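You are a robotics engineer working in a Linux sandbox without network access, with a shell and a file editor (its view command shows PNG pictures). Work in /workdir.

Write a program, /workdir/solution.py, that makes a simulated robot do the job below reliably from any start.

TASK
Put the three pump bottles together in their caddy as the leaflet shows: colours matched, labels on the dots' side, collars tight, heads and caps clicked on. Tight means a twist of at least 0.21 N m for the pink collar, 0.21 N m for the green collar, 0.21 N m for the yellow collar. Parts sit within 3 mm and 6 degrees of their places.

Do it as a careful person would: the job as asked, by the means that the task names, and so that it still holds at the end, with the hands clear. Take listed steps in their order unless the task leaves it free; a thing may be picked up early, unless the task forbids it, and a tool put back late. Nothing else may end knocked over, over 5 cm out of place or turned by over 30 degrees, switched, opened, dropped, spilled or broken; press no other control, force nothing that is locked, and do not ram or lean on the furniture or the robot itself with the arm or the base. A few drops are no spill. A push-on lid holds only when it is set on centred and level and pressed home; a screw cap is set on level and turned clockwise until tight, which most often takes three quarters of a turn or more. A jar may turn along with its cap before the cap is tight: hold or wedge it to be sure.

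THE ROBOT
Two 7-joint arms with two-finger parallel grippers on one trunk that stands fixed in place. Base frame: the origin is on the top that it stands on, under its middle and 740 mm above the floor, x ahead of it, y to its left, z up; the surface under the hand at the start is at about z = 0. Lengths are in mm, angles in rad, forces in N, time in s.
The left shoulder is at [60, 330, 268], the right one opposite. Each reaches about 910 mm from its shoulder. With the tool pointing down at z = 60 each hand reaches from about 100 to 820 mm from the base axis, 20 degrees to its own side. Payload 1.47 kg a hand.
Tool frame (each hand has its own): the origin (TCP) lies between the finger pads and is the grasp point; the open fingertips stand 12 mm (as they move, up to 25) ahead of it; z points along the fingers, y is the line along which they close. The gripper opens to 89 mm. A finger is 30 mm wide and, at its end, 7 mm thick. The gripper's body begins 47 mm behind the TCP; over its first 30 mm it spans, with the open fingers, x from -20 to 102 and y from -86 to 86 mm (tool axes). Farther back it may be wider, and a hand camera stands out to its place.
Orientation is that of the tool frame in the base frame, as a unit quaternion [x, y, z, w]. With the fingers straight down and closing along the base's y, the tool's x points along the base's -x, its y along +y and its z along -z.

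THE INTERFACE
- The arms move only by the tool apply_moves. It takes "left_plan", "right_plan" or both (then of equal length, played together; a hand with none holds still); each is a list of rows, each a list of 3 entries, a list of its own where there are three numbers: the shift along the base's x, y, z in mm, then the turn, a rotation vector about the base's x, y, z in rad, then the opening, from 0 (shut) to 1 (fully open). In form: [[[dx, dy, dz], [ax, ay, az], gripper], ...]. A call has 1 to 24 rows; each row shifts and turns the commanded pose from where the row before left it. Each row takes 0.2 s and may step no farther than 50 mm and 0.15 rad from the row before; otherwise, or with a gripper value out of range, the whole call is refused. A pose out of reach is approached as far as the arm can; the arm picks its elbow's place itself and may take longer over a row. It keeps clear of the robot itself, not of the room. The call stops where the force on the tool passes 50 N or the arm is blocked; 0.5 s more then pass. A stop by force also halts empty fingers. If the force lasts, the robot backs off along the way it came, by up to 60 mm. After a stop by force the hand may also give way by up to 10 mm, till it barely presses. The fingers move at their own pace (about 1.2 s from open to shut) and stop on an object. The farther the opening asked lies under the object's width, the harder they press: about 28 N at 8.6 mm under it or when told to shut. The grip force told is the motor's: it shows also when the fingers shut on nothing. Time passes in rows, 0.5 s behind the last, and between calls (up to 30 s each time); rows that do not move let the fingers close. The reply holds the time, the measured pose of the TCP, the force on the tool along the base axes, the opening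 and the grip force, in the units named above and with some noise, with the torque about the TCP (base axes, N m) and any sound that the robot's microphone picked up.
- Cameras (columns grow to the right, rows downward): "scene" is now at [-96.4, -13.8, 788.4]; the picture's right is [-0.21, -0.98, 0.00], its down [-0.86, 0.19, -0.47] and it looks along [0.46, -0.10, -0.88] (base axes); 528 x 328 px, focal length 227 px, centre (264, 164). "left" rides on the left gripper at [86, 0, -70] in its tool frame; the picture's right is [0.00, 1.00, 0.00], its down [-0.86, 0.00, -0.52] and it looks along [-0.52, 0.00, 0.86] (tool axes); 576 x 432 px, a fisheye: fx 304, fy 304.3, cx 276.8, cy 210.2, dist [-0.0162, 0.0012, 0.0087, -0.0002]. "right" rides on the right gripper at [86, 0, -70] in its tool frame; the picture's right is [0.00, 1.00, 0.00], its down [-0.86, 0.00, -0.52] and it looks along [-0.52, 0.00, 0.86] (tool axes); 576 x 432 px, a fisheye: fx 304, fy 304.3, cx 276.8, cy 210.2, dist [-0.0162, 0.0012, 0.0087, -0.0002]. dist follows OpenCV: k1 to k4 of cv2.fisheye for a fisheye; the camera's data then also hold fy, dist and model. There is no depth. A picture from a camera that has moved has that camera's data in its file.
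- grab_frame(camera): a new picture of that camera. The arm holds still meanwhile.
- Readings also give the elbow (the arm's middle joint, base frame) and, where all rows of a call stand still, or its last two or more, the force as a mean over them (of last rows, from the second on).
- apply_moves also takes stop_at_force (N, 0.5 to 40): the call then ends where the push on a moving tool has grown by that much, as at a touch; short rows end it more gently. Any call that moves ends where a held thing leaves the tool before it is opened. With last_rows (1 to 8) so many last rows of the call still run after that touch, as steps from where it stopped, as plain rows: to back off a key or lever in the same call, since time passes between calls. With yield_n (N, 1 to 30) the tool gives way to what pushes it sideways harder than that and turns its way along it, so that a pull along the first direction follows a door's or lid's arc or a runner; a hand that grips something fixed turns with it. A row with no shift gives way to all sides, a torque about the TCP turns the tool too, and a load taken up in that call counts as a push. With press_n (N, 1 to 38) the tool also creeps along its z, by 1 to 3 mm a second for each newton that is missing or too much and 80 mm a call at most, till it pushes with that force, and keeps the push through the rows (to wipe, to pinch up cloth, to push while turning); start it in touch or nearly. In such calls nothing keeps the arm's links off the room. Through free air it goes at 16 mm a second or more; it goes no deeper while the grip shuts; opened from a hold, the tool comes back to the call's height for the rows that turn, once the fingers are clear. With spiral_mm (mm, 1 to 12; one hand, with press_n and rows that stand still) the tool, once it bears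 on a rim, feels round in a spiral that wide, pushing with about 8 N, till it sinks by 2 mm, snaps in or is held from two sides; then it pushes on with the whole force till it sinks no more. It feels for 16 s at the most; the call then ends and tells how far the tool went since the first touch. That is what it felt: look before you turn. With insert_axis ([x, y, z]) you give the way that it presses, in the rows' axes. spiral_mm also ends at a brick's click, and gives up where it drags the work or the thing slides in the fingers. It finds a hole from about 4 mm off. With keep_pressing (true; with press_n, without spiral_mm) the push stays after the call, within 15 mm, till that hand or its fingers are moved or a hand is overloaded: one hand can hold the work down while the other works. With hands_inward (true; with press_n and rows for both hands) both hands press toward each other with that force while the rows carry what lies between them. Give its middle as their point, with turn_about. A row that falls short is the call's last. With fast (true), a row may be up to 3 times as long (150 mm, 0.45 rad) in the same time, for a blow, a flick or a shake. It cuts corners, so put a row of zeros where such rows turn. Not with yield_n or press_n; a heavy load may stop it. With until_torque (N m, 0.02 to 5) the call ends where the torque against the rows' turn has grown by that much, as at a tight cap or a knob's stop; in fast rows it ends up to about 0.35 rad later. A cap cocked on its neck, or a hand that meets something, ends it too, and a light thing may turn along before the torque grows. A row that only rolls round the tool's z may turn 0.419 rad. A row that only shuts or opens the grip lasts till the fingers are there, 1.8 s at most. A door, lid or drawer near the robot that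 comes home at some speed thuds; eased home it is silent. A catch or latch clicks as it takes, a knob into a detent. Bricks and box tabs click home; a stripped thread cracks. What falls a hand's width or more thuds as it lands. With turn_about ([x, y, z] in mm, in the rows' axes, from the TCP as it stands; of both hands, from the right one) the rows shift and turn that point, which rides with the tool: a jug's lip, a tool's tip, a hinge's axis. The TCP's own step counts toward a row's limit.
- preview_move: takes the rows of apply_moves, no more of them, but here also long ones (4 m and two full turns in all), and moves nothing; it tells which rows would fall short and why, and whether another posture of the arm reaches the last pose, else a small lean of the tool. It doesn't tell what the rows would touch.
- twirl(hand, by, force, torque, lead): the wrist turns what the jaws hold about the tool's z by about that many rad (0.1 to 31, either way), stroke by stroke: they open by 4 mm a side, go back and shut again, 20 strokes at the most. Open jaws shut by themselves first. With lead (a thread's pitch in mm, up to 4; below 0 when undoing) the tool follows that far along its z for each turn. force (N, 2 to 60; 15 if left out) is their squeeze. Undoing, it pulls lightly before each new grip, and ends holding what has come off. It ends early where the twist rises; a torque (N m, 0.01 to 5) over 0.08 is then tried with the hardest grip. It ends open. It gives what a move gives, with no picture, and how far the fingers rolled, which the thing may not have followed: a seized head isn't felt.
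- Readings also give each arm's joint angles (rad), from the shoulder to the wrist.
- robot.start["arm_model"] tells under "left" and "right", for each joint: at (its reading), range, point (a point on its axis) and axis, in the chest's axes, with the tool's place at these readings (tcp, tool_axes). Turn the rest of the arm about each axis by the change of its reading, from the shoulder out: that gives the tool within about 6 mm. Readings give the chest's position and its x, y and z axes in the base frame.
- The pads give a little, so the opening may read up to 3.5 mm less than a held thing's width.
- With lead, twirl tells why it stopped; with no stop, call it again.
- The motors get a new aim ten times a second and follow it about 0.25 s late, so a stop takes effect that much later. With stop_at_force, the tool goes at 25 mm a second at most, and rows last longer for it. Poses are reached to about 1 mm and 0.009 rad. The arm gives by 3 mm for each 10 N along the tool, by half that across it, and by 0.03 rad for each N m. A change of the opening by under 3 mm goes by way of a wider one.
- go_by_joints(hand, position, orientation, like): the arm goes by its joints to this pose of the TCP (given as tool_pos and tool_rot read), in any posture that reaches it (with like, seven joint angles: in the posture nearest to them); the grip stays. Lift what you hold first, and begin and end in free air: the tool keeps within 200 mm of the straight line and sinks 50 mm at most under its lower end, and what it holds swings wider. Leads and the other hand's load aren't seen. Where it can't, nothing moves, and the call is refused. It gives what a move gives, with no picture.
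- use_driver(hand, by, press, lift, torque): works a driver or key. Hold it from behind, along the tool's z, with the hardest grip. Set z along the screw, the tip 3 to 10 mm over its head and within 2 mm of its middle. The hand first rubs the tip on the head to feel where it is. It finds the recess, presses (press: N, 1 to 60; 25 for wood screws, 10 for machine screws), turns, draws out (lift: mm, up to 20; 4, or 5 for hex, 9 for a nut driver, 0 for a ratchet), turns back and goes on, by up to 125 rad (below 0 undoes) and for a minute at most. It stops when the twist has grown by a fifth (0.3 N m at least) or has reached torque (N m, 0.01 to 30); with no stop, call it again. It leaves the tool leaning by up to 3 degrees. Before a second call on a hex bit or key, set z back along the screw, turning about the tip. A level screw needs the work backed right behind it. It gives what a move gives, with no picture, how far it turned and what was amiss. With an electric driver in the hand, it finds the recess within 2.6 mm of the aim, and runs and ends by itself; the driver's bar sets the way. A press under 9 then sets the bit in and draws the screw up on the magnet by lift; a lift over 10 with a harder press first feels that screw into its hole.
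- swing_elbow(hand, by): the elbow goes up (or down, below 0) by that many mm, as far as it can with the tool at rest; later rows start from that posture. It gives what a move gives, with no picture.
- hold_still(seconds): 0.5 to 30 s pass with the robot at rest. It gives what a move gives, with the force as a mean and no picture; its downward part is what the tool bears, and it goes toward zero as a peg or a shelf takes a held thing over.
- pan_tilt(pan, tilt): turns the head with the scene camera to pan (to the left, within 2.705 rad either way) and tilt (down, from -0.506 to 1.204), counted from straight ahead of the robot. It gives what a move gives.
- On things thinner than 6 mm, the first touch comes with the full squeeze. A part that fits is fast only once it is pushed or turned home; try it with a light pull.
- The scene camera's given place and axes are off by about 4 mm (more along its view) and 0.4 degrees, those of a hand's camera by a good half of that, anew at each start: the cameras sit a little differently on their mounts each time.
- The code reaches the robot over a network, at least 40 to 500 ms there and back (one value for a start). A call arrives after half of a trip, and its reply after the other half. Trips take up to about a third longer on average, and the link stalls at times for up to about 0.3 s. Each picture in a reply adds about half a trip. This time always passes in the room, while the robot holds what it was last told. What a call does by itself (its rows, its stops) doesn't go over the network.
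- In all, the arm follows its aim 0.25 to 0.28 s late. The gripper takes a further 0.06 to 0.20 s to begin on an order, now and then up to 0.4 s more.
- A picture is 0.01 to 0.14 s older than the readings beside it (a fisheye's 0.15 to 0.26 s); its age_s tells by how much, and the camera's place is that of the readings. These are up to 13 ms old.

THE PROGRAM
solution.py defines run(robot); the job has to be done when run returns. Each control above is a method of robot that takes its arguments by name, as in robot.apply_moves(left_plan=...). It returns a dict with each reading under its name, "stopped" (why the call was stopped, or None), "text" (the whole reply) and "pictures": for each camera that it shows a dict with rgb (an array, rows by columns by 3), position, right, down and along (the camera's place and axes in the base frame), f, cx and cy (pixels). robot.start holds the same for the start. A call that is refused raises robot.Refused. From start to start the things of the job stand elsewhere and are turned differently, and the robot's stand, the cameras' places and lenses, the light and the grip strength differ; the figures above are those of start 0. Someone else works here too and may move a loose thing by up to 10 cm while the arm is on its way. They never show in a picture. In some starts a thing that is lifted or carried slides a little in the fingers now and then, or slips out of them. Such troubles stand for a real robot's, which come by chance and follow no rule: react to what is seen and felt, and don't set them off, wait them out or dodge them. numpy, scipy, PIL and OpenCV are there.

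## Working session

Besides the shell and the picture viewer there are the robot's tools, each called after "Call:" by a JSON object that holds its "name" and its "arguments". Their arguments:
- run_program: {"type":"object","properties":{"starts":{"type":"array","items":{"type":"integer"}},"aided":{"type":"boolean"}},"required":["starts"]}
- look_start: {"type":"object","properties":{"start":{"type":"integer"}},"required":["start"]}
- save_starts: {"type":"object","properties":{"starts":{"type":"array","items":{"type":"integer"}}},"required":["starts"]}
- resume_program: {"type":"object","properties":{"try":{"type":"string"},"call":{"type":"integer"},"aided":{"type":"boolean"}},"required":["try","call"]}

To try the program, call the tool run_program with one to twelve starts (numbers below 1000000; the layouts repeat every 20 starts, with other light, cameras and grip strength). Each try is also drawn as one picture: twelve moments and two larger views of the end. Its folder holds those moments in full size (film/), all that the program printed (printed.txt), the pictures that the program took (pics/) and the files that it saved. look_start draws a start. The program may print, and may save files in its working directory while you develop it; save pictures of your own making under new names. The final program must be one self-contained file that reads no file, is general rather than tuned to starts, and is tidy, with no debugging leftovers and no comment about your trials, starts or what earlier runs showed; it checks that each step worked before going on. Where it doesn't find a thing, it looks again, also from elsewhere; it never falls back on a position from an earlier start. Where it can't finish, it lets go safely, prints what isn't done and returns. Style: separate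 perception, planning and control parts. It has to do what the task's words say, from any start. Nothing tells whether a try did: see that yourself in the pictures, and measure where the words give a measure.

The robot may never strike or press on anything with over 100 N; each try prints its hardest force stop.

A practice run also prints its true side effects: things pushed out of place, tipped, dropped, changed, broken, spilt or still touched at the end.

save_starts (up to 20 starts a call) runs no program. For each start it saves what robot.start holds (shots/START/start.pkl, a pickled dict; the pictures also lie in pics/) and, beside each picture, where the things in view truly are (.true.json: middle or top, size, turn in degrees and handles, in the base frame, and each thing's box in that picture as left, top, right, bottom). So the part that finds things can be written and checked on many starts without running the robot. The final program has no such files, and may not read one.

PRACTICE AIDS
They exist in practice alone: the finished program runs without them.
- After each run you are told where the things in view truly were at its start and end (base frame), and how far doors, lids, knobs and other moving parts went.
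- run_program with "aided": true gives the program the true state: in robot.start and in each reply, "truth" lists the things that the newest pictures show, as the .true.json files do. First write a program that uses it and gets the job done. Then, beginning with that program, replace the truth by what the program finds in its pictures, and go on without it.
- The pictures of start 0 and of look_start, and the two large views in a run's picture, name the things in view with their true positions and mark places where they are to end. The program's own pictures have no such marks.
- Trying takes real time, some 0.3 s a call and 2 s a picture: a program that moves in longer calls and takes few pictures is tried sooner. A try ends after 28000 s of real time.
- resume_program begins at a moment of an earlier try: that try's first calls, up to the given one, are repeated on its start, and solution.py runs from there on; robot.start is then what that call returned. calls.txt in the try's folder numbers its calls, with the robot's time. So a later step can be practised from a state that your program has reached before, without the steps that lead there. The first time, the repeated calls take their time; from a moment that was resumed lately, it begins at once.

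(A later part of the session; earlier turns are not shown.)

```bash
cd /workdir; ls; cat build.sh; wc -l src/*.py; cat src/f_job.py
```

```text
__pycache__
all2.sh
bias.py
build.sh
cs.py
dev.py
dlv.py
ed.py
exp0.py
exp_press.py
fails.py
final_026.py
g0.py
geo_fit.py
inject.py
k.py
kin0.py
lab.py
lib0.py
lib_final.txt
m.py
mc.py
mc0.txt
mos.py
off.py
pics
plot.py
pr_a.py
pr_b.py
pr_common.py
probe.py
replay.py
rp.py
runs
sh.py
shots
slides.py
solution.py
src
src_013
src_019
src_020
src_021
src_023
src_025
src_026
src_033
start0
t1.py
t2.py
t3.py
t4.py
t5.py
t6.py
t7.py
top.py
tr.py
u1.py
u10.py
u11.py
u12.py
u13.py
u14.py
u15.py
u2.py
u3.py
u4.py
u5.py
u6.py
u7.py
u8.py
u9.py
v
w0.py
w1.py
w2.py
w3.py
w4.py
w5.py
w6.py
w7.py
x1.py
x2.py
x3.py
x4.py
x5.py
y1.py
y2.py
y3.py
cd /workdir; cat src/[a-f]_*.py > solution.py; [ "$1" = final ] || cat dev.py >> solution.py; python3 -m py_compile solution.py && wc -l solution.py
   230 src/a_geometry.py
   231 src/b_models.py
   898 src/c_perception.py
   569 src/d_planning.py
   494 src/e_control.py
   257 src/f_job.py
  2679 total


# ======================================================================================
# The job
# ======================================================================================

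class Job:
    """Works through the leaflet's steps, checking each part before going on."""

    TRIES = 8
    HEIGHT_TOLERANCE, LEAN_TOLERANCE, NOZZLE_TOLERANCE = 3.5, 0.09, 0.05

    def __init__(self, robot):
        self.scene = Scene()
        self.rig = Rig(robot, self.scene)
        self.planner = Planner(self.scene, self.rig.arms)
        self.hands = Hands(self.rig, self.scene, self.planner)
        self.troubles = {}  # the last setback with each part
        self.doubts = {}  # what may be amiss with parts that are on

    # -- Finding things

    def photograph_table(self):
        for hand in HANDS:
            for pose in self.planner.survey_poses(hand):
                with contextlib.suppress(Setback):
                    self.hands.park(other_hand(hand))
                    self.hands.rise(hand)
                    if self.rig.openings[hand] < FULL_OPENING:
                        self.rig.grip(hand, FULL_OPENING)
                    self.rig.jump(hand, pose)
                    self.rig.photo(hand)

    def survey(self):
        """Finds the furniture and the parts, and learns how the cameras sit."""
        scene = self.scene
        for _ in range(3):
            scene.views.clear()
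            self.photograph_table()
            missing = scene.find_furniture()
            if not missing:
                break
        if missing not in (None, scene.leaflet):
            raise Setback(f"the {missing.name} is not to be seen")
        scene.find_parts()
        for hand in reversed(HANDS):
            for side in (-Y, Y):
                facing = towards(heading(scene.caddy.pose[:3, :3] @ side))
                self.hands.look(to_outer(scene.caddy.pose, Z * 42), (140, 20), facing, hands=[hand])
        scene.calibrate()
        if scene.orient_caddy() < 0.15:
            self.look_for_dots()

    def look_for_dots(self):
        caddy = self.scene.caddy.pose
        for side, x in itertools.product((-1, 1), POCKETS.values()):
            self.hands.look(to_outer(caddy, [x, side * 42, 20]), (120,), towards(heading(caddy[:3, 1] * -side)))
        if self.scene.orient_caddy() < 0.1:
            raise Setback("the caddy's dots are not to be seen")

    def find_caddy_again(self):
        first = self.scene.view_count
        self.photograph_table()
        self.scene.find_set(first)

    def new_side(self, part):
        """A cost of headings that favours facing a bottle's label, or else a side not yet seen closely."""
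        if part.kind == "bottle" and part.pose is not None and abs(part.pose[2, 1]) < 0.6:
            return towards(heading(part.pose[:3, 1]))
        place = part.last_place if part.pose is None else part.middle
        seen = [heading(place - view.eye) for view in self.scene.views
                if view.number >= part.since and 50 < norm((place - view.eye)[:2]) < 170 and view.project(place)[1]]
        return lambda looking: -2 * min((abs(wrap(looking - angle)) for angle in seen), default=0)

    def locate(self, part):
        """Looks at a loose part from near by till its pose is sure; searches the table if it is not there."""
        scene, searched = self.scene, False
        for attempt in range(7):
            first = scene.view_count
            if part.pose is not None:
                place = part.middle
                self.hands.look(place, (140, 60) if attempt else (105, 25), self.new_side(part) if attempt else None)
            elif part.last_place is not None and attempt < 2:
                place = part.last_place * [1, 1, 0]
                self.hands.look(place, (170, 40), self.new_side(part), lowest=290)
            elif not searched:
                part.since, searched = first, True
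                self.photograph_table()
                scene.find(part)
                continue
            else:
                break
            fit = scene.update(part, first)
            scene.update_neighbours(part, place, first)
            if part.pose is None or norm((part.middle - place)[:2]) > 25:
                continue
            sides_known = fit.lead > 0.4 or part.kind not in ("bottle", "head")
            if attempt >= 4 or sides_known and fit.quality > GOOD_FIT - 0.12 * (part.kind == "pump"):
                return
        if part.pose is None:
            raise Setback("it is not to be seen")

    # -- Checking

    def inspect(self, part, hand):
        """Looks at a part just put in place; gives the pictures and its Offset, or None if they do not show it.

        Labels are looked at from the dots' side. Nozzles show best from behind, against the table.
        """
        scene = self.scene
        seat, views, offset = scene.seat(part), [self.rig.photo(hand)], None
        looks = {"bottle": [(Y, 150)], "head": [(-Y, 85)]}.get(part.kind, [None])
        for look in looks + [(Y, 110), (-Y, 130)]:
            if look is not None:
                facing = towards(heading(seat[:3, :3] @ look[0]))
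                views = self.hands.look(part.at(seat).middle, look[1:], facing, hands=[hand, other_hand(hand)]) or views
            if scene.follow_set(views):
                scene.follow_base(part, views)
            offset = scene.seat_offset(part, views)
            if offset and abs(offset.height) < self.HEIGHT_TOLERANCE and offset.lean < self.LEAN_TOLERANCE:
                return views, offset
        return views, None

    def check(self, part, hand, grasp):
        """Takes the part as seated if it looks so, or if it has clicked or got tight there."""
        scene = self.scene
        part.seated = part.kind not in ("bottle", "pump")
        views, offset = self.inspect(part, hand)
        seat = scene.seat(part)
        if not part.seated and offset is None:
            raise Setback("it does not sit in its place")
        if part.kind == "bottle" and scene.label_score(part, seat, views) < -0.3:
            raise Setback("its label faces the wrong way")
        part.seated = True
        try:
            for _ in range(2):
                if part.kind == "head" and offset and abs(offset.turn) > self.NOZZLE_TOLERANCE:
                    part.pose = seat @ make_pose(rotation=turn(Z * offset.turn))
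                    self.hands.turn_head(hand, part, grasp, -offset.turn)
                    offset = self.inspect(part, hand)[1]
        finally:
            part.pose = scene.seat(part)
        if offset is None:
            self.doubts[part] = "it is fast, but does not look right"

    # -- Assembling

    def move(self, part, plan):
        """Takes the part into its seat or onto a free spot, as planned."""
        hand, grasp = plan
        attempt = hand, part.pose @ inverse(grasp.hold)
        try:
            self.hands.pick(hand, part, grasp)
            load = self.hands.load
            if grasp.attitude is not None:
                self.hands.set_down(self.hands.deliver())
                return
            if not self.hands.fit():
                self.doubts[part] = "it sticks to its bottle, but was not felt to get home"
        except Setback:
            self.planner.failures.append(attempt)
            raise
        self.check(part, hand, load.grasp._replace(hold=load.first_hold))

    def make_room(self, part):
        """Puts aside a neighbour that keeps the fingers from the part."""
        neighbours = [other for other in self.scene.loose_parts() if other is not part and other.kind != "pump"
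                      and other.solid.distance(part.cloud).min() < 70]
        for other in sorted(neighbours, key=lambda other: other.solid.distance(part.cloud).min()):
            self.locate(other)
            plan = self.planner.grasp(other, aside=True)
            if plan is not None:
                self.move(other, plan)
                return
        raise Setback("there is no way to take it")

    @contextlib.contextmanager
    def working_on(self, part):
        """Notes a setback with the part and gets ready for the next try."""
        try:
            yield
        except (Setback, ValueError) as setback:
            self.troubles[part] = setback
            print(f"Setback with the {part.name}: {str(setback).split(' (')[0]}.")
            self.free_hand()
            if isinstance(setback, SetInDoubt):
                self.find_caddy_again()

    def clear_round_caddy(self):
        """Puts aside parts that the bottles would keep the fingers from."""
        caddy = self.scene.caddy
        for part in self.scene.loose_parts() * 2:
            if part.pose is None or part.kind not in STEPS[2:] or caddy.solid.distance(part.cloud).min() > 90:
                continue
            with self.working_on(part):
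                if self.planner.gets_hemmed_in(part):
                    self.locate(part)
                    plan = self.planner.grasp(part, aside=True)
                    if plan is not None:
                        self.move(part, plan)

    def install(self, part):
        """Brings one part into its seat, standing it up or moving it to a better place first if need be."""
        self.troubles.setdefault(part, "it could not be brought into a pose from which it goes on")
        for _ in range(self.TRIES):
            if part.seated:
                return
            with self.working_on(part):
                self.locate(part)
                if self.scene.rests_in_seat(part):
                    part.pose, part.seated = self.scene.seat(part), True
                    return
                plan = self.planner.grasp(part)
                if plan is None:
                    self.make_room(part)
                else:
                    self.move(part, plan)

    def free_hand(self):
        """Puts down what is still held."""
        for put_down in (self.hands.put_back, self.hands.put_back, self.hands.put_down_here, self.hands.let_go):
            if self.hands.load:
                with contextlib.suppress(Setback):
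                    put_down()

    def assemble(self):
        parts = self.scene.parts
        for step, kind in enumerate(STEPS):
            for colour in COLOURS * 2:
                if step == 0 or parts[STEPS[step - 1], colour].seated:
                    self.install(parts[kind, colour])

    def finish(self):
        """Takes the hands clear and tells what is not done."""
        self.free_hand()
        for hand in HANDS:
            with contextlib.suppress(Setback):
                self.hands.rise(hand)
        missing = [part for part in self.scene.parts.values() if not part.seated]
        for part in missing:
            print(f"Not done: the {part.name}: {self.troubles.get(part, 'an earlier step is not done')}.")
        for part, doubt in self.doubts.items():
            print(f"Perhaps not done: the {part.name}: {doubt}.")
        if not missing and not self.doubts:
            print("All three bottles are put together.")


def run(robot):
    job = Job(robot)
    try:
        job.survey()
        job.clear_round_caddy()
        job.assemble()
    except (Setback, ValueError) as setback:
        print(f"Stopped: {setback}.")
    finally:
        job.finish()
```

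```bash
cd /workdir; cat src/d_planning.py
```

```text
# ======================================================================================
# Planning
# ======================================================================================

HIGH = 345.0  # at this height a hand passes over everything on the table
REACH = 720.0
STRIDE, TURN_STRIDE = 36.0, 0.13
FAR = 25.0  # gaps beyond this are not told apart
TRAVEL_GAP, TIGHT_GAP = 14.0, 2.0
LEEWAY = 1.8  # by how much the gaps may be cut where the fingers go down by feel and nothing else works
BOARD_ROOM = Shape([box((-121.5, 121.5), (-126.5, 126.5), (0, BOARD_HEIGHT), 10.0)], spacing=5.0)

# Where a part is held: a height on its axis, how far the fingertips reach past that point,
# the width there, and the stretch of the axis along which the pads may bear.
Grip = namedtuple("Grip", "height depth width stretch")
GRIPS = {"bottle": Grip(62, 10, 46.0, (5, 80)), "pump": Grip(10, 6, 13.0, (3, 17)),
         "collar": Grip(9, 6, 31.0, (0, 18)), "head": Grip(7.5, 4, 17.0, (0, 15)),
         "cap": Grip(46, 9, 38.7, (8, 64))}
# How far above its seat a part is carried: clear of what it goes onto, even if it slides in the fingers.
HOVER_HEIGHTS = {"bottle": 57.0, "pump": 120.0, "collar": 62.0, "head": 27.5, "cap": 82.0}
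# Leans from which a squat part, let go on its rim, settles upright.
SETTLING_LEANS = {"collar": (0.25, 0.5), "head": (0.2, 0.4)}
# Leans from which such a part, turned from upside down, tips over onto its side.
TIPPING_LEANS = {"collar": (1.84,), "head": (1.8, 2.04)}

# hold is the part's pose in the tool frame; attitude is the tool's rotation for setting the part
# down on the table, or None if it goes straight into the set.
Grasp = namedtuple("Grasp", "hold width opening attitude")
Route = namedtuple("Route", "poses joints")
Delivery = namedtuple("Delivery", "route goal")


def pointing_down(position, looking):
    """The tool's pose with the fingers down and its camera looking along that heading."""
    return make_pose(position, turn(Z * looking) @ np.diag([-1.0, 1, -1]))


def backed_off(tool, distance):
    return shifted(tool, -tool[:3, 2] * distance)


def tool_tilt(rotation):
    return math.acos(np.clip(-rotation[2, 2], -1, 1))


def standoff(part, grasp):
    """How far the open hand must be drawn back from the grasp to be clear of the part."""
    return max(40.0, 40 - to_outer(grasp.hold, part.shape.vertices)[:, 2].min())


def lift_height(part):
    hanging = part.kind == "pump" and tilt_of(part.pose) < 0.5
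    return HOVER_HEIGHTS["pump"] if hanging else 50.0 if part.middle[2] > 55 else 35.0


def clamped(hold, part):
    """The part's pose in the tool frame once the shutting pads have centred and squared it."""
    middle = to_outer(hold, Z * GRIPS[part.kind].height)
    closing = hold[1, :3]
    if abs(closing[2]) > 0.7 or part.kind == "bottle":
        square_on = np.round(closing / abs(closing).max() * 0.51)
    else:
        square_on = unit(closing * [1, 1, 0])
    return shifted(turned(hold, np.cross(hold[:3, :3] @ square_on, Y), middle), Y * -middle[1])


def stance(pose):
    """0 for a part that stands, 1 for one that lies or is about to, 2 for one that is upside down."""
    return int(np.digitize(tilt_of(pose), [0.9, 2.3]))


def end_stance(grasp):
    return 0 if grasp.attitude is None else stance(grasp.attitude @ grasp.hold[:3, :3])


def fingertips(width):
    return lattice([-15, 15], [-width / 2 - 9, width / 2 + 9], [tip_reach(width)]).reshape(-1, 3)


def fall_height(part, grasp):
    """How far over a surface the part is when the fingertips have come down to 1 mm over it."""
    up = grasp.attitude[2]
    return max((to_outer(grasp.hold, part.shape.vertices) @ up).min() - (fingertips(grasp.width) @ up).min() + 1, 0)


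def sweep(start, goal, spin=None, base=None):
    """Poses from start to goal, turning by spin about the vertical, along an arc if a base is given."""
    if spin is None:
        spin = wrap(heading(goal[:3, 1]) - heading(start[:3, 1]))
    rest = turn_vector((turn(Z * spin) @ start[:3, :3]).T @ goal[:3, :3])
    first, last = start[:3, 3], goal[:3, 3]
    length = norm(last - first)
    if base is not None:
        radii, bearings = np.transpose([(norm((end - base)[:2]), heading(end - base)) for end in (first, last)])
        length = math.hypot(np.ptp(radii), radii.max() * np.ptp(bearings), last[2] - first[2])
    count = math.ceil(max(length / STRIDE, (abs(spin) + norm(rest)) / TURN_STRIDE, 1e-6))
    poses = []
    for share in np.arange(1, count + 1) / count:
        position = first + share * (last - first)
        if base is not None:
            radius, bearing = (np.interp(share, [0, 1], ends) for ends in (radii, bearings))
            position = base + radius * level(bearing) + position[2] * Z
        poses.append(make_pose(position, turn(Z * spin * share) @ start[:3, :3] @ turn(rest * share)))
    return poses


def best_first(candidates, surcharge):
    """Yields (cost, item) candidates by rising cost plus surcharge, which is worked out only as needed.

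    The surcharge function gives an extra cost with the item to yield, or None to reject it.
    """
    waiting = []
    for index, (cost, item) in enumerate(sorted(candidates, key=lambda candidate: candidate[0])):
        while waiting and waiting[0][0] <= cost:
            yield heapq.heappop(waiting)[2]
        verdict = surcharge(item)
        if verdict is not None:
            heapq.heappush(waiting, (cost + verdict[0], index, verdict[1]))
    while waiting:
        yield heapq.heappop(waiting)[2]


def towards(wanted, weight=2.0):
    """A cost of the headings from which a camera may look."""
    return lambda looking: weight * abs(wrap(looking - wanted))


def crowding_cost(gap):
    return 12 / gap ** 1.5 - 12 / FAR ** 1.5


class Body:
    """A hand with its opening and its load, in the tool frame."""

    def __init__(self, opening, part=None, hold=None):
        self.solid, self.probes = self.bare(round(min(opening, FULL_OPENING)))
        if part is not None:
            self.solid = Solid.union([self.solid, part.shape.solid.at(hold)])
            self.probes = np.vstack([self.probes, to_outer(hold, part.shape.vertices)])
        self.low, self.high = self.probes.min(0) - FAR, self.probes.max(0) + FAR

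    @staticmethod
    @functools.lru_cache(maxsize=None)
    def bare(opening):
        blocks = finger_blocks(opening) + HAND_BODY + HAND_CAMERA
        return Solid.of(blocks), np.vstack([np.vstack([block.surface(27), block.corners]) for block in blocks])

    def distance(self, tool, points):
        local = to_inner(tool, points)
        return self.solid.distance(local[((local > self.low) & (local < self.high)).all(1)]).min(initial=FAR)


class Workspace:
    """What one arm has to keep clear of, and the routes that do so."""

    def __init__(self, scene, arm, other_arm, without=(), leeway=0.0):
        self.arm, self.leeway = arm, leeway
        self.floor = 85.0 if all(scene.parts["bottle", colour].seated for colour in COLOURS) else 125.0
        cloud = np.vstack([thing.cloud for thing in scene.things(without)])
        self.cloud = cloud[np.argsort(cloud[:, 2])]
        self.boards = Solid.union(BOARD_ROOM.solid.at(board.pose) for board in scene.boards)
        rim = BOARD_ROOM.cloud[BOARD_ROOM.solid.distance(BOARD_ROOM.cloud * [1, 1, 0] + Z * 4) > -0.5]
        self.board_rims = np.vstack([rim[:0]] + [to_outer(board.pose, rim) for board in scene.boards])
        self.robot = Solid.union([other_arm, Solid.of(arm.foot_room())])
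        self.back_wall, self.side_wall = scene.walls()
        self.tall = Solid.union([other_arm] + [thing.solid for thing in scene.things()
                                               if thing.kind in ("leaflet", "post")])

    def wall_gap(self, points):
        return min(self.back_wall - points[:, 0].max(), points[:, 1].min() - self.side_wall)

    def gap(self, tool, body):
        """The hand's distance from everything. Table and boards are known best, so they count triple."""
        probes = to_outer(tool, body.probes)
        low, high = probes.min(0) - FAR, probes.max(0) + FAR
        cloud = self.cloud[np.searchsorted(self.cloud[:, 2], low[2]):]
        cloud = cloud[(cloud[:, 0] > low[0]) & (cloud[:, 0] < high[0])
                      & (cloud[:, 1] > low[1]) & (cloud[:, 1] < high[1])]
        near = self.robot.only(norm(self.robot.frames[:, :3, 3] - (low + high) / 2)
                               < norm(self.robot.halves) + norm(high - low) / 2)
        gap = min(body.distance(tool, cloud) + self.leeway, 3 * probes[:, 2].min(), self.wall_gap(probes),
                  near.distance(probes).min())
        if probes[:, 2].min() < BOARD_HEIGHT + FAR / 3:
            board_gap = min(self.boards.distance(probes).min(), body.distance(tool, self.board_rims))
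            gap = min(gap, 3 * (board_gap + self.leeway))
        return gap

    def arm_is_clear(self, joints, tool, body):
        if joints is None or self.arm.slack(joints) < 0.06 or abs(joints[5]) < 0.12:
            return False
        if not 0.55 < joints[3] < np.interp(tool[2, 3], [20, 120], [3.07, 3.19]):
            return False
        spine = self.arm.spine(joints)
        points = np.vstack([np.linspace(start, end, 7) for start, end in zip(spine[1:], spine[2:])])
        room = self.arm.LINK_RADIUS + 8
        if min(self.tall.distance(points).min(), self.wall_gap(points)) < room or body.distance(tool, points[:7]) < 0:
            return False
        low = points[points[:, 2] < 160 + room]
        return all(point[2] > room + BOARD_HEIGHT and norm(self.cloud - point).min() > room for point in low)

    def trace(self, joints, poses, body, gap):
        """The joints after the poses, or None if the arm cannot pass them with that gap."""
        for pose in poses:
            joints = self.arm.follow(joints, pose)
            if not self.arm_is_clear(joints, pose, body) or self.gap(pose, body) < gap:
                return None
        return joints

    def route(self, joints, start, goal, body):
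        """A straight move if that is clear, else the lowest clear way up, across and down.

        The way across stays higher than any loose part, wherever that may have been put meanwhile.
        """
        spin = wrap(heading(goal[:3, 1]) - heading(start[:3, 1]))
        swing = heading(goal[:3, 3] - self.arm.base) - heading(start[:3, 3] - self.arm.base)
        spin += TAU * round((joints[6] + swing - spin) / TAU)
        end_gap = min(self.gap(start, body), self.gap(goal, body))
        if norm(goal[:3, 3] - start[:3, 3]) < 130 or start[2, 3] > goal[2, 3] + 60:
            poses = sweep(start, goal, spin)
            end = self.trace(joints, poses, body, np.clip(end_gap - 1, 0.5, TRAVEL_GAP))
            if end is not None:
                return Route(poses, end)
        safe = self.floor - min((body.probes @ end[2, :3]).min() for end in (start, goal))
        lowest = max(start[2, 3], goal[2, 3], safe)
        last_resort = max(min(start[2, 3], goal[2, 3]) + 30, safe)
        heights = np.append(np.arange(lowest, 430, 28.0), np.arange(lowest - 40, last_resort, -40.0))
        for height, base in itertools.product(heights, (None, self.arm.base)):
            over_start, over_goal = (shifted(end, Z * (height - end[2, 3])) for end in (start, goal))
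            legs = [sweep(start, over_start), sweep(over_start, over_goal, spin, base), sweep(over_goal, goal)]
            if any(self.gap(pose, body) < TRAVEL_GAP for pose in legs[1][::-3] + [over_start]):
                continue
            end = joints
            for leg, gap in zip(legs, (min(end_gap - 1, TIGHT_GAP), TRAVEL_GAP, min(end_gap - 1, 8))):
                end = end if end is None else self.trace(end, leg, body, gap)
            if end is not None:
                return Route([pose for leg in legs for pose in leg + leg[-1:]], end)
        return None

    def entry(self, goal):
        """The pose high over the table from which the hand comes down to the goal.

        Between two such poses the arm can swing by its joints without meeting anything.
        """
        base = self.arm.base
        outward, side = backed_off(goal, 120)[:3, 3] - base, math.copysign(1, base[1])
        bearing = side * np.clip(side * heading(outward), -1.15, 1.5)
        position = base + level(bearing) * np.clip(norm(outward[:2]), 230, min(540, self.back_wall - base[0] - 125))
        position[1] = max(position[1], self.side_wall + 140)
        roll = wrap(heading(goal[:3, 1]) - math.pi / 2 - heading(outward))
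        return pointing_down(position + Z * HIGH, heading(position - base) + math.copysign(max(abs(roll), 0.4), roll))

    def reaches(self, goal, body):
        """Whether the arm can take up the pose, coming from its entry."""
        if norm((goal[:3, 3] - self.arm.base)[:2]) > REACH:
            return False
        entry = self.entry(goal)
        joints = self.arm.natural(entry)
        return (joints is not None and self.arm_is_clear(self.arm.follow(joints, goal, 12), goal, body)
                and self.gap(entry, body) >= TRAVEL_GAP)

    def route_from_entry(self, goal, body):
        entry = self.entry(goal)
        return self.route(self.arm.natural(entry), entry, goal, body) if self.reaches(goal, body) else None


def grasp_frames(part):
    """Tool rotations in the part's frame that close across it or along it, with their pitch from its top."""
    rotation = part.pose[:3, :3]
    first = 0.0 if part.kind == "bottle" or tilt_of(part.pose) < 0.1 else heading(rotation[2]) + math.pi / 2
    closings = [level(first + angle) for angle in circle(4 if part.kind == "bottle" else 24)]
    for closing in closings + [Z, -Z] * (part.kind in SETTLING_LEANS):
        if abs(rotation[2] @ closing) > 0.45:
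            continue
        approach = -Z if closing[2] == 0 else unit(-rotation[2] * [1, 1, 0])
        for pitch in np.radians(np.arange(-180, 180, 7.5)):
            z_axis = turn(closing * pitch) @ approach
            frame = np.column_stack([np.cross(closing, z_axis), closing, z_axis])
            if tool_tilt(rotation @ frame) < 1.1:
                yield frame, pitch if closing[2] == 0 else None


def release_attitudes(part, frame, pitch):
    """The ways to end a grasp, as (cost, tool rotation); the rotation is None for the way into the set."""
    tilt = tilt_of(part.pose)
    ends = [(24.0, part.pose[:3, :3] @ frame)] if stance(part.pose) else []
    if pitch is None:
        return ends
    if part.kind == "pump":
        return ends + [(3 * abs(pitch), None)] * int(abs(pitch) < 1.6)
    slant = 0.55 if part.kind == "bottle" and tilt < 0.3 else 0.01
    steady = tilt < 0.04 or part.kind not in SETTLING_LEANS
    if abs(pitch) < slant and steady:
        ends.append((6 * abs(pitch), None))
    leans = [(8.0, 0.0)]
    if stance(part.pose):
        leans += [(8 + 3 * lean, lean) for lean in SETTLING_LEANS.get(part.kind, ())]
    if stance(part.pose) == 2:
        leans += [(10 + 2 * lean, lean) for lean in (math.pi / 2, *TIPPING_LEANS.get(part.kind, ()))]
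< truncated lines 301-315 >
...p_reach(width)
        corners = fingertips(width)
        cost = 2 * tool_tilt(part.pose[:3, :3] @ frame) ** 2
        if part.kind in ("bottle", "head"):
            cost += (0.6 if part.kind == "bottle" else 0) * abs(frame[0, 1])
            cost += (1.0 if part.kind == "head" else 0) * frame[1, 1] ** 2
        ends = release_attitudes(part, frame, pitch)
        if part.kind == "head" and abs(frame[1, 1]) > 0.4:
            ends = [end for end in ends if end[1] is not None]
        square_on = pitch is not None and abs(pitch) < 0.01
        for end_cost, attitude in ends:
            options = []
            for aside, less in itertools.product((0,) if square_on else (0, -8, 8), (0, 1.5, 3, 4.5, 6, 8, 11)):
                tool = make_pose(grip.height * Z - frame @ [aside, 0, tip - grip.depth + less], frame)
                hold = inverse(tool)
                on_pad = to_outer(hold, axis)
                contact = ((abs(on_pad[:, 0]) < 14) & (on_pad[:, 2] < tip) & (on_pad[:, 2] > tip - 37)).sum()
                if pitch is None:
                    contact = 2 * (grip.depth - less) + 8
                if contact < 6 or to_outer(part.pose @ tool, corners)[:, 2].min() < floor + 1:
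                    continue
                grasp = Grasp(hold, width, None, attitude)
                fall = 0 if attitude is None else fall_height(part, grasp)
                if fall <= (8 if end_stance(grasp) == 1 else 0):
                    options.append((cost + end_cost + 20 / contact + 0.1 * less + 0.03 * abs(aside) + fall / 4, grasp))
            yield from sorted(options, key=lambda option: option[0])[:4]


class Planner:
    """Chooses looks, grasps and routes from what the scene believes."""

    def __init__(self, scene, arms):
        self.scene, self.arms = scene, arms
        self.parks = {hand: pointing_down(arm.base + [240, 0.7 * arm.base[1], HIGH], math.copysign(2.4, arm.base[1]))
                      for hand, arm in arms.items()}
        self.parked = {hand: Solid.union([Solid.of(arm.room(arm.natural(self.parks[hand]))),
                                          Body(FULL_OPENING).solid.at(self.parks[hand])])
                       for hand, arm in arms.items()}
        self.columns = Solid.of([rod(arm.base, arm.base + Z * 320, arm.LINK_RADIUS) for arm in arms.values()])
        self.failures = []  # the hand and the tool's pose of each grasp that came to nothing
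        self.outlooks = {}  # the next grasp from places where the part in work might be laid down

    def workspace(self, hand, without=(), leeway=0.0):
        return Workspace(self.scene, self.arms[hand], self.parked[other_hand(hand)], without, leeway)

    def hands_for(self, place):
        """The hands, the better placed one first."""
        return sorted(HANDS, key=lambda hand: norm((place - self.arms[hand].base)[:2]))

    def survey_poses(self, hand):
        """Poses from which one hand's camera sees its half of the table from all sides."""
        side = math.copysign(1, self.arms[hand].base[1])
        stops = [(250, 120, -0.1), (430, 100, 0.1), (330, 160, 1.2), (460, 330, 2.2), (400, 490, 1.9),
                 (210, 540, 3.3), (230, 130, 3.3), (420, 330, -1.57)]
        return [pointing_down((x, side * y, HIGH), side * looking) for x, y, looking in stops]

    def looks(self, hand, place, distances, heading_cost, lowest=0.0):
        """Yields lists of poses, best first, that show the place from those horizontal distances."""
        space, body = self.workspace(hand), Body(FULL_OPENING)
        things = [thing for thing in self.scene.things() if thing.solid.distance(place[None])[0] > 12]
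        blockers = Solid.union([self.columns] + [thing.solid for thing in things])
        lowest = max(lowest, place[2] + 95, 150)
        options = [(heading_cost(looking) + (height - lowest) / 70 + extra / 50, (looking, height, extra))
                   for looking in circle(16) for height in np.arange(lowest, HIGH + 1, 35)
                   for extra in (0, 50, 100, 150)]

        def check(option):
            looking, height, extra = option
            poses = [pointing_down(place * [1, 1, 0] + (CAMERA_MOUNT[0, 3] - distance - extra) * level(looking)
                                   + Z * height, looking) for distance in distances]
            for pose in poses:
                eye = (pose @ CAMERA_MOUNT)[:3, 3]
                if (not 180 < norm((pose[:3, 3] - space.arm.base)[:2]) < 690
                        or norm((eye - place)[:2]) > 1.2 * (eye - place)[2]
                        or blockers.first_hit(eye, place[None], 6)[0] < 0.97 or space.gap(pose, body) < 18):
                    return None
            route = space.route_from_entry(poses[0], body)
            if route and space.trace(route.joints, sweep(poses[0], poses[-1]), body, TRAVEL_GAP) is not None:
                return 0, poses
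            return None

        return best_first(options, check)

    def free_spots(self, part, place, count=5):
        """Flat, open places within reach of both hands, as (cost, point on the surface)."""
        grid = self.scene.table_grid(20, 0, 110).reshape(-1, 3)
        reach = np.min([norm(grid - arm.base) for arm in self.arms.values()], 0)
        grid = grid[(reach > 250) & (reach < 520) & (grid[:, 0] > 60) & (grid[:, 0] < self.scene.walls()[0] - 150)]
        tall = Solid.union(thing.solid for thing in self.scene.things([part]))
        boards = Solid.union(board.solid for board in self.scene.boards)
        edge = Solid(boards.frames, boards.halves + Z * 200, boards.radii).distance(grid)
        room = np.min([tall.distance(grid + Z * height) for height in (12, 60, 112)], 0)
        reach = np.max([norm(grid - arm.base) for arm in self.arms.values()], 0)
        costs = (norm((grid - place)[:, :2]) / 250 + np.maximum(110 - room, 0) / 15
                 + np.maximum(reach - 620, 0) / 60 + 2 * ((edge > 0) & (edge < 50)))
        spots = []
        for index in np.argsort(costs):
            point = grid[index] + Z * BOARD_HEIGHT * (edge[index] < 0)
            if (abs(edge[index]) > 32 and room[index] > 40 and len(spots) < count
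                    and all(norm(point - other) > 70 for _, other in spots)):
                spots.append((costs[index], point))
        return spots

    def goals(self, part, grasp, spots, tool):
        """The part's possible end poses with this grasp, as (cost, pose)."""
        if grasp.attitude is None:
            seat = self.scene.seat(part)
            poses = [(0, seat @ make_pose(rotation=turn(Z * spin)))
                     for spin in circle(1 if part.kind in ("bottle", "head") else 16)]
        else:
            poses, first = [], grasp.attitude @ grasp.hold[:3, :3]
            height = fall_height(part, grasp) - (part.shape.vertices @ first[2]).min()
            for (cost, spot), spin in itertools.product(spots, circle(12) - heading(first[:, 2])):
                rotation = turn(Z * spin) @ first
                homeward = unit(self.arms[self.hands_for(spot)[0]].base - spot)
                poses.append((cost - 1.5 * (stance(first) == 1) * rotation[:, 2] @ homeward,
                              make_pose(spot - rotation @ part.shape.middle * [1, 1, 0] + Z * height, rotation)))
        return [(cost + 0.25 * abs(wrap(heading(pose[:3, :3] @ grasp.hold[1, :3]) - heading(tool[:3, 1]))), pose)
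                for cost, pose in poses]

    def delivery(self, space, joints, tool, part, grasp, spots=None):
        """The best way to carry the held part to over its seat, or to over a free spot."""
        carrying, open_hand = Body(grasp.width, part, grasp.hold), Body(grasp.width + 10)
        if spots is None and grasp.attitude is not None:
            spots = self.free_spots(part, tool[:3, 3])

        def check(goal):
            end = goal @ inverse(grasp.hold)
            gap = min(space.gap(pose, open_hand) for pose in (end, backed_off(end, 45)))
            if gap < TIGHT_GAP or not space.reaches(end, open_hand):
                return None
            strokes = (-1.2, 1.2, 2.4) if part.kind == "collar" and grasp.attitude is None else ()
            cramped = sum(space.gap(turned(end, Z * roll, end[:3, 3]), open_hand) < TIGHT_GAP for roll in strokes)
            return crowding_cost(gap) + 2 * cramped, goal

        for goal in itertools.islice(best_first(self.goals(part, grasp, spots, tool), check), 10):
            end = goal @ inverse(grasp.hold)
            over = shifted(end, Z * (HOVER_HEIGHTS[part.kind] if grasp.attitude is None else 35))
            rest = sweep(over, end) + sweep(end, backed_off(end, standoff(part, grasp)))
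            route = space.route(joints, tool, over, carrying)
            if route and space.trace(route.joints, rest, open_hand, 1) is not None and self.leads_on(part.at(goal)):
                return Delivery(route, goal)
        return None

    def onward(self, load, joints, tool):
        """The delivery of a load from where it is; where that is too cramped, after a small step."""
        space = self.workspace(load.hand)
        outward = unit((tool[:3, 3] - space.arm.base) * [1, 1, 0])
        for step in (0, 8, -8):
            start = shifted(tool, outward * step)
            if step == 0 or space.trace(joints, [start], load.body, TIGHT_GAP) is not None:
                delivery = self.delivery(space, joints, start, load.part, load.grasp)
                if delivery is not None:
                    return Delivery(Route([start] + delivery.route.poses, delivery.route.joints), delivery.goal)
        return None

    def leads_on(self, part):
        """Whether a part that is to be laid down like this can be turned further upright from there."""
        if not stance(part.pose) or abs(math.sin(2 * tilt_of(part.pose))) > 0.3:
            return True
        key = (part.name, *np.round(part.middle[:2] / 20), *np.round(part.pose[:3, 2] * 4))
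        if key not in self.outlooks:
            self.outlooks[key] = self.best_grasp(part, lambda grasp: end_stance(grasp) < stance(part.pose), 30)
        return self.outlooks[key] is not None

    def grasp(self, part, aside=False):
        """The best hand and grasp for the next move of the part, or for putting it aside; or None."""
        self.outlooks.clear()
        return self.best_grasp(part, lambda grasp: grasp.attitude is not None or not aside, 400)

    def tight_grasp(self, part):
        """As a last resort, a hand and grasp to put the part aside with which the fingers may brush past things."""
        return self.best_grasp(part, lambda grasp: grasp.attitude is not None, 100, LEEWAY)

    def gets_hemmed_in(self, part):
        """Whether the part could hardly be taken once the earlier steps are done."""
        inward = unit((self.scene.caddy.middle - part.middle) * [1, 1, 0])
        return Planner(self.scene.foresee(part), self.arms).grasp(part.at(shifted(part.pose, inward * 3))) is None

    def best_grasp(self, part, suits, limit, leeway=0.0):
        ranges = {hand: norm((part.middle - arm.base)[:2]) for hand, arm in self.arms.items()}
        spaces = {hand: self.workspace(hand, [part], leeway) for hand in HANDS if ranges[hand] < REACH}
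        spots = self.free_spots(part, part.middle)
        cloud = part.shape.cloud[::2]
        bulk = cloud[part.shape.solid.only([0]).distance(cloud) < 0.1] if part.kind == "head" else cloud

        def check(option):
            hand, grasp = option
            space, tool = spaces[hand], part.pose @ inverse(grasp.hold)
            if Body(grasp.width).distance(inverse(grasp.hold), bulk) < -1.2:
                return None
            reach = abs(to_outer(grasp.hold, cloud)[:, 1]).max() if part.kind == "head" else grasp.width / 2
            verdicts = []
            for play in (7, 3.5):
                body = Body(2 * (reach + play))
                gap = space.gap(tool, body)
                if gap > TIGHT_GAP:
                    gap = min([gap] + [space.gap(backed_off(tool, back), body) for back in (25, 55)])
                if gap > TIGHT_GAP:
                    verdicts.append((crowding_cost(gap) + 3 / play, grasp._replace(opening=2 * (reach + play))))
                if gap > 8:
                    break
            if not verdicts or not space.reaches(tool, body):
                return None
            cost, grasp = min(verdicts, key=lambda verdict: verdict[0])
            cost += sum(4 * self.alike(tool, failed) + (norm(failed[:3, 3] - tool[:3, 3]) < 40)
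                        for failed_hand, failed in self.failures if failed_hand == hand)
            return cost, (hand, grasp)

        options = [(cost + ranges[hand] / 600, (hand, grasp)) for cost, grasp in grasp_candidates(part)
                   for hand in spaces if suits(grasp)]
        for hand, grasp in itertools.islice(best_first(options, check), limit):
            if self.can_transfer(spaces[hand], part, grasp, spots):
                return hand, grasp
        return None

    @staticmethod
    def adjusted(grasp, planned, measured, kind):
        """The grasp for a part that was measured anew, where only a turn about its own axis does not matter."""
        shift, rotation = difference(measured, planned)
        if kind != "bottle" and (kind != "head" or grasp.attitude is not None):
            spin = turn_vector(planned[:3, :3].T @ measured[:3, :3])[2]
            grasp = grasp._replace(hold=grasp.hold @ make_pose(rotation=turn(Z * spin)))
            rotation = rotation - spin * planned[:3, 2]
        if norm(shift) > 6 or norm(rotation) > 0.3:
            return None
        return grasp

    def overhead_pose(self, load, joints, over):
        """Poses that bring the camera from beside the seat to above it, or None if there is no room."""
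        space, body = self.workspace(load.hand), load.body
        place = (over @ load.grasp.hold)[:3, 3]
        shift = (place - (over @ CAMERA_MOUNT)[:3, 3]) * [1, 1, 0]
        if norm(shift) > 45:
            for rise in (0, 15, 30):
                raised = shifted(over, Z * rise)
                poses = sweep(over, raised) + sweep(raised, shifted(raised, shift - unit(shift) * 25))
                if space.trace(joints, poses, body, 9) is not None:
                    return poses
        return None

    @staticmethod
    def alike(first, second):
        shift, rotation = difference(first, second)
        return norm(shift) < 15 and norm(rotation) < 0.25

    def can_transfer(self, space, part, grasp, spots):
        tool = part.pose @ inverse(grasp.hold)
        hover, lifted = backed_off(tool, standoff(part, grasp)), shifted(tool, Z * lift_height(part))
        body = Body(grasp.opening)
        route = space.route_from_entry(hover, body)
        if route is None:
            return False
        joints = space.trace(route.joints, sweep(hover, tool) + sweep(tool, lifted), body, 1)
        return joints is not None and self.delivery(space, joints, lifted, part, grasp, spots) is not None
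```

```bash
cd /workdir; sed -n 1,260p src/e_control.py
```

```text
# ======================================================================================
# Control
# ======================================================================================

class Setback(Exception):
    """A step did not work. It may work when it is tried again."""


class SetInDoubt(Setback):
    """A setback that may mean that the caddy is not where it is believed to be."""


class Rig:
    """The robot's two arms with their cameras, and its latest readings."""

    MAX_ROWS = 24
    MAX_SWING = 1.1

    def __init__(self, robot, scene):
        self.robot, self.scene, self.reading = robot, scene, robot.start
        chest = make_pose(self.reading["chest position"], np.array(self.reading["chest axes"]).T)
        self.arms = {hand: Kinematics(robot.start["arm_model"][hand], chest) for hand in HANDS}
        self.openings = dict.fromkeys(HANDS, FULL_OPENING)
        self.biases = dict.fromkeys(HANDS, np.zeros(3))
        self.snapped = False

    def call(self, control, **arguments):
        """Runs one of the robot's controls; gives the reason why it stopped early, if it did."""
        try:
            self.reading = getattr(self.robot, control)(**arguments)
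        except self.robot.Refused as refusal:
            raise Setback(f"{control} was refused: {refusal}") from refusal
        self.snapped |= "snap" in str(self.reading.get("heard"))
        if any("out of reach" in name for name in self.reading):
            raise Setback("the arm fell short")
        return self.reading.get("stopped")

    def tool(self, hand):
        """The tool's pose, in line with the places that its camera's pictures give."""
        return make_pose(self.reading[f"{hand}_tool_pos"] + self.biases[hand],
                         Rotation.from_quat(self.reading[f"{hand}_tool_rot"]).as_matrix())

    def joints(self, hand):
        return np.array(self.reading[f"{hand}_joint angles"])

    def width(self, hand):
        return self.reading[f"{hand}_grip_width"]

    def steps(self, hand, steps, **options):
        """Plays (shift, turn) steps; gives the reason for a stop."""
        opening = self.openings[hand] / FULL_OPENING
        rows = [[shift.tolist(), rotation.tolist(), opening] for shift, rotation in steps]
        for start in range(0, len(rows), self.MAX_ROWS):
            stopped = self.call("apply_moves", **{f"{hand}_plan": rows[start:start + self.MAX_ROWS]}, **options)
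            if stopped:
                return stopped
        return None

    def rest(self, hand, rows=1, **options):
        return self.steps(hand, np.zeros((rows, 2, 3)), **options)

    def grip(self, hand, opening):
        self.openings[hand] = float(min(opening, FULL_OPENING))
        self.rest(hand)

    def move(self, hand, poses, **options):
        """Goes through the poses in free air."""
        if not poses:
            return
        poses = [self.tool(hand)] + sweep(self.tool(hand), poses[0]) + list(poses[1:])
        stopped = self.steps(hand, map(difference, poses[1:], poses), **options)
        if stopped or norm(self.tool(hand)[:3, 3] - poses[-1][:3, 3]) > 15:
            raise Setback(f"the {hand} hand did not arrive ({stopped})")

    def descend(self, hand, poses, body, floor):
        """Goes through the poses; slowly and by feel from where the body stays lower than the floor."""
        high = [index for index, pose in enumerate(poses, 1) if to_outer(pose, body.probes)[:, 2].min() >= floor - 1]
        self.move(hand, poses[:max(high, default=0)])
        clear = self.tool(hand)
        try:
            self.move(hand, poses[max(high, default=0):], stop_at_force=10.0)
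        except Setback:
            self.move(hand, [clear])
            raise

    def settle(self, hand, goal, tolerance=0.4):
        """Corrects the last millimetres, as far as the joints' friction lets it."""
        for attempt in range(6):
            shift, rotation = difference(goal, self.tool(hand))
            if norm(shift * [1, 1, 0.5]) < tolerance * (1 + attempt / 8) and norm(rotation) < 0.012:
                return
            self.move(hand, [shifted(goal, shift * (-0.25 if attempt else 0))] * 2)

    def feel(self, hand, goal, force, stride=5.0):
        """Goes straight towards the goal; tells whether that much force stopped the hand."""
        shift, rotation = difference(goal, self.tool(hand))
        count = math.ceil(max(norm(shift) / stride, norm(rotation) / TURN_STRIDE, 1e-6))
        return bool(self.steps(hand, [(shift / count, rotation / count)] * count, stop_at_force=force))

    def jump(self, hand, pose):
        """Goes by the joints to a pose high over the table, in the arm's natural posture; far ones in stages."""
        arm = self.arms[hand]
        end = arm.natural(pose)
        if end is None:
            raise Setback("the arm has no posture for it")
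        swing = heading(pose[:3, 3] - arm.base) - heading(self.tool(hand)[:3, 3] - arm.base)
        postures = np.linspace(self.joints(hand), end, int(abs(swing) / self.MAX_SWING) + 2)[1:]
        for joints, stage in zip(postures, [arm.forward(joints)[0] for joints in postures[:-1]] + [pose]):
            stopped = self.call("go_by_joints", hand=hand, position=stage[:3, 3].tolist(), like=joints.tolist(),
                                orientation=Rotation.from_matrix(stage[:3, :3]).as_quat().tolist())
            if stopped:
                raise Setback(f"the {hand} hand did not arrive ({stopped})")

    def photo(self, hand):
        """Adds a picture from the hand's camera to the scene."""
        self.rest(hand)
        picture = self.robot.grab_frame(camera=hand)["pictures"][hand]
        solids = []
        for each in HANDS:
            blocks = finger_blocks(self.width(each)) + (HAND_BODY + HAND_CAMERA) * (each != hand)
            solids += [Solid.of(blocks).at(self.tool(each)), Solid.of(self.arms[each].blocks(self.joints(each)))]
        view = self.scene.add_view(hand, picture, Solid.union(solids))
        self.biases[hand] = (view.told_pose @ inverse(CAMERA_MOUNT))[:3, 3] - self.reading[f"{hand}_tool_pos"]
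        return view


class Load:
    """A part in a hand: the grasp as it is believed to be now, and how and from where the part was taken."""

    def __init__(self, hand, part, grasp, origin):
        self.hand, self.part, self.grasp, self.origin = hand, part, grasp, origin
        self.first_hold = grasp.hold

    def tool_for(self, pose):
        return pose @ inverse(self.grasp.hold)

    @property
    def body(self):
        return Body(self.grasp.width, self.part, self.grasp.hold)

    @property
    def slide(self):
        return norm(self.part.at(self.grasp.hold).middle - self.part.at(self.first_hold).middle)


# How a part goes into its seat: the heights above it at which it is centred before it meets an opening,
# the height under which it has gone in, the height and the force that end the descent, its play in the
# opening, and how far it may have slid in the fingers.
Mating = namedtuple("Mating", "gates inside end force play slide")
MATINGS = {"bottle": Mating((33,), 10.0, -2.0, 6.0, 1.2, 14.0),
           "pump": Mating((100, 31), 7.0, -2.0, 4.0, 2.0, 14.0),
           "collar": Mating((46, 18), 12.4, 7.4, 5.0, 1.0, 4.5),
           "head": Mating((10.5,), 9.5, 4.5, 4.0, 0.7, 4.5),
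           "cap": Mating((61, 29), 3.7, -1.3, 6.0, 1.0, 14.0)}
PRESS_FORCES = {"head": 12.0, "cap": 15.0}
COLLAR_TORQUE, COLLAR_PITCH = 0.3, 3.0


class Hands:
    """Looking, picking, carrying and fitting, by one hand at a time while the other is parked."""

    def __init__(self, rig, scene, planner):
        self.rig, self.scene, self.planner = rig, scene, planner
        self.load = None

    # -- With the hand empty

    def rise(self, hand):
        """Brings the hand up to where the arm can swing freely."""
        rig, space, tool = self.rig, self.planner.workspace(hand), self.rig.tool(hand)
        entry = space.entry(tool)
        if norm(entry[:3, 3] - tool[:3, 3]) < 35 and tool_tilt(tool) < 0.2:
            return
        route = space.route(rig.joints(hand), tool, entry, Body(rig.width(hand)))
        if route is not None:
            rig.move(hand, route.poses)
            return
        back = backed_off(tool, 30 * (tool[2, 3] < 150))
        up = shifted(back, Z * max(230 - back[2, 3], 0))
        rig.move(hand, sweep(tool, back) + sweep(back, up) + sweep(up, entry), stop_at_force=15.0)

    def park(self, hand):
        park = self.planner.parks[hand]
        if not self.planner.alike(self.rig.tool(hand), park):
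            self.rise(hand)
            self.rig.jump(hand, park)

    def travel(self, hand, goal, opening=FULL_OPENING):
        """Brings the hand to the goal in the posture that the planner counts on."""
        self.park(other_hand(hand))
        rig, space, body = self.rig, self.planner.workspace(hand), Body(opening)
        planned = space.route_from_entry(goal, body)
        route = space.route(rig.joints(hand), rig.tool(hand), goal, Body(max(opening, rig.width(hand))))
        if planned and (route is None or len(route.poses) > 30 or abs(route.joints - planned.joints).max() > 0.3):
            self.rise(hand)
            rig.jump(hand, space.entry(goal))
            route = planned
        if route is None:
            raise Setback("there is no clear way")
        rig.openings[hand] = opening
        rig.descend(hand, route.poses, body, space.floor)

    def look(self, place, distances, heading_cost=None, lowest=0.0, hands=None):
        """Takes pictures of a place from those horizontal distances, and gives them."""
        views = []
        for hand in hands or self.planner.hands_for(place):
            cost = heading_cost or towards(heading(self.rig.tool(hand)[:3, 1]) - math.pi / 2, 0.3)
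            for poses in itertools.islice(self.planner.looks(hand, place, distances, cost, lowest), 3):
                with contextlib.suppress(Setback):
                    for pose in poses:
                        self.travel(hand, pose)
                        views.append(self.rig.photo(hand))
                    return views
        return views

    def take(self, hand, part, grasp):
        """Goes from over the part down round it, and shuts the fingers."""
        rig = self.rig
        tool = part.pose @ inverse(grasp.hold)
        hover = backed_off(tool, standoff(part, grasp))
        rig.settle(hand, hover, 1.5)
        if rig.feel(hand, backed_off(tool, 2.5), 7.0):
            rig.move(hand, [hover])
            raise Setback("the fingers met something on the way to it")
        rig.settle(hand, tool, 0.9)
        rig.grip(hand, 0)
        width = rig.width(hand)
        nozzle_between = part.kind == "head" and grasp.attitude is not None
        if not -3.5 < width - grasp.width < (7.5 if nozzle_between else 2):
            rig.grip(hand, grasp.opening)
            rig.move(hand, [hover])
            raise Setback(f"the fingers shut to {width} mm")
        tool = rig.tool(hand)
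        grasp = grasp._replace(hold=clamped(inverse(tool) @ part.pose, part), width=width)
        self.load = Load(hand, part, grasp, tool @ grasp.hold)

    def pick(self, hand, part, grasp):
        """Takes hold of the part after a last look at it, and lifts it."""
        scene, planned = self.scene, part.pose
        self.travel(hand, backed_off(planned @ inverse(grasp.hold), standoff(part, grasp)), grasp.opening)
        if scene.still_there(part, self.rig.photo(hand).number) is False:
            scene.lose(part, part.middle)
            raise Setback("it is no longer where it was")
        grasp = self.planner.adjusted(grasp, planned, scene.refine(part).pose, part.kind)
        if grasp is None:
            raise Setback("it lies otherwise than it seemed")
        self.take(hand, part, grasp)
        lifted = shifted(self.rig.tool(hand), Z * lift_height(part))
        scene.lose(part, part.middle)
        self.carry([lifted])
        if grasp.attitude is None:
            self.check_hold(spin=0.15 if part.kind == "head" else 0.01)

    # -- With a load

    @contextlib.contextmanager
    def holding(self):
        """Makes sure, after a move, that the part is still between the fingers."""
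```

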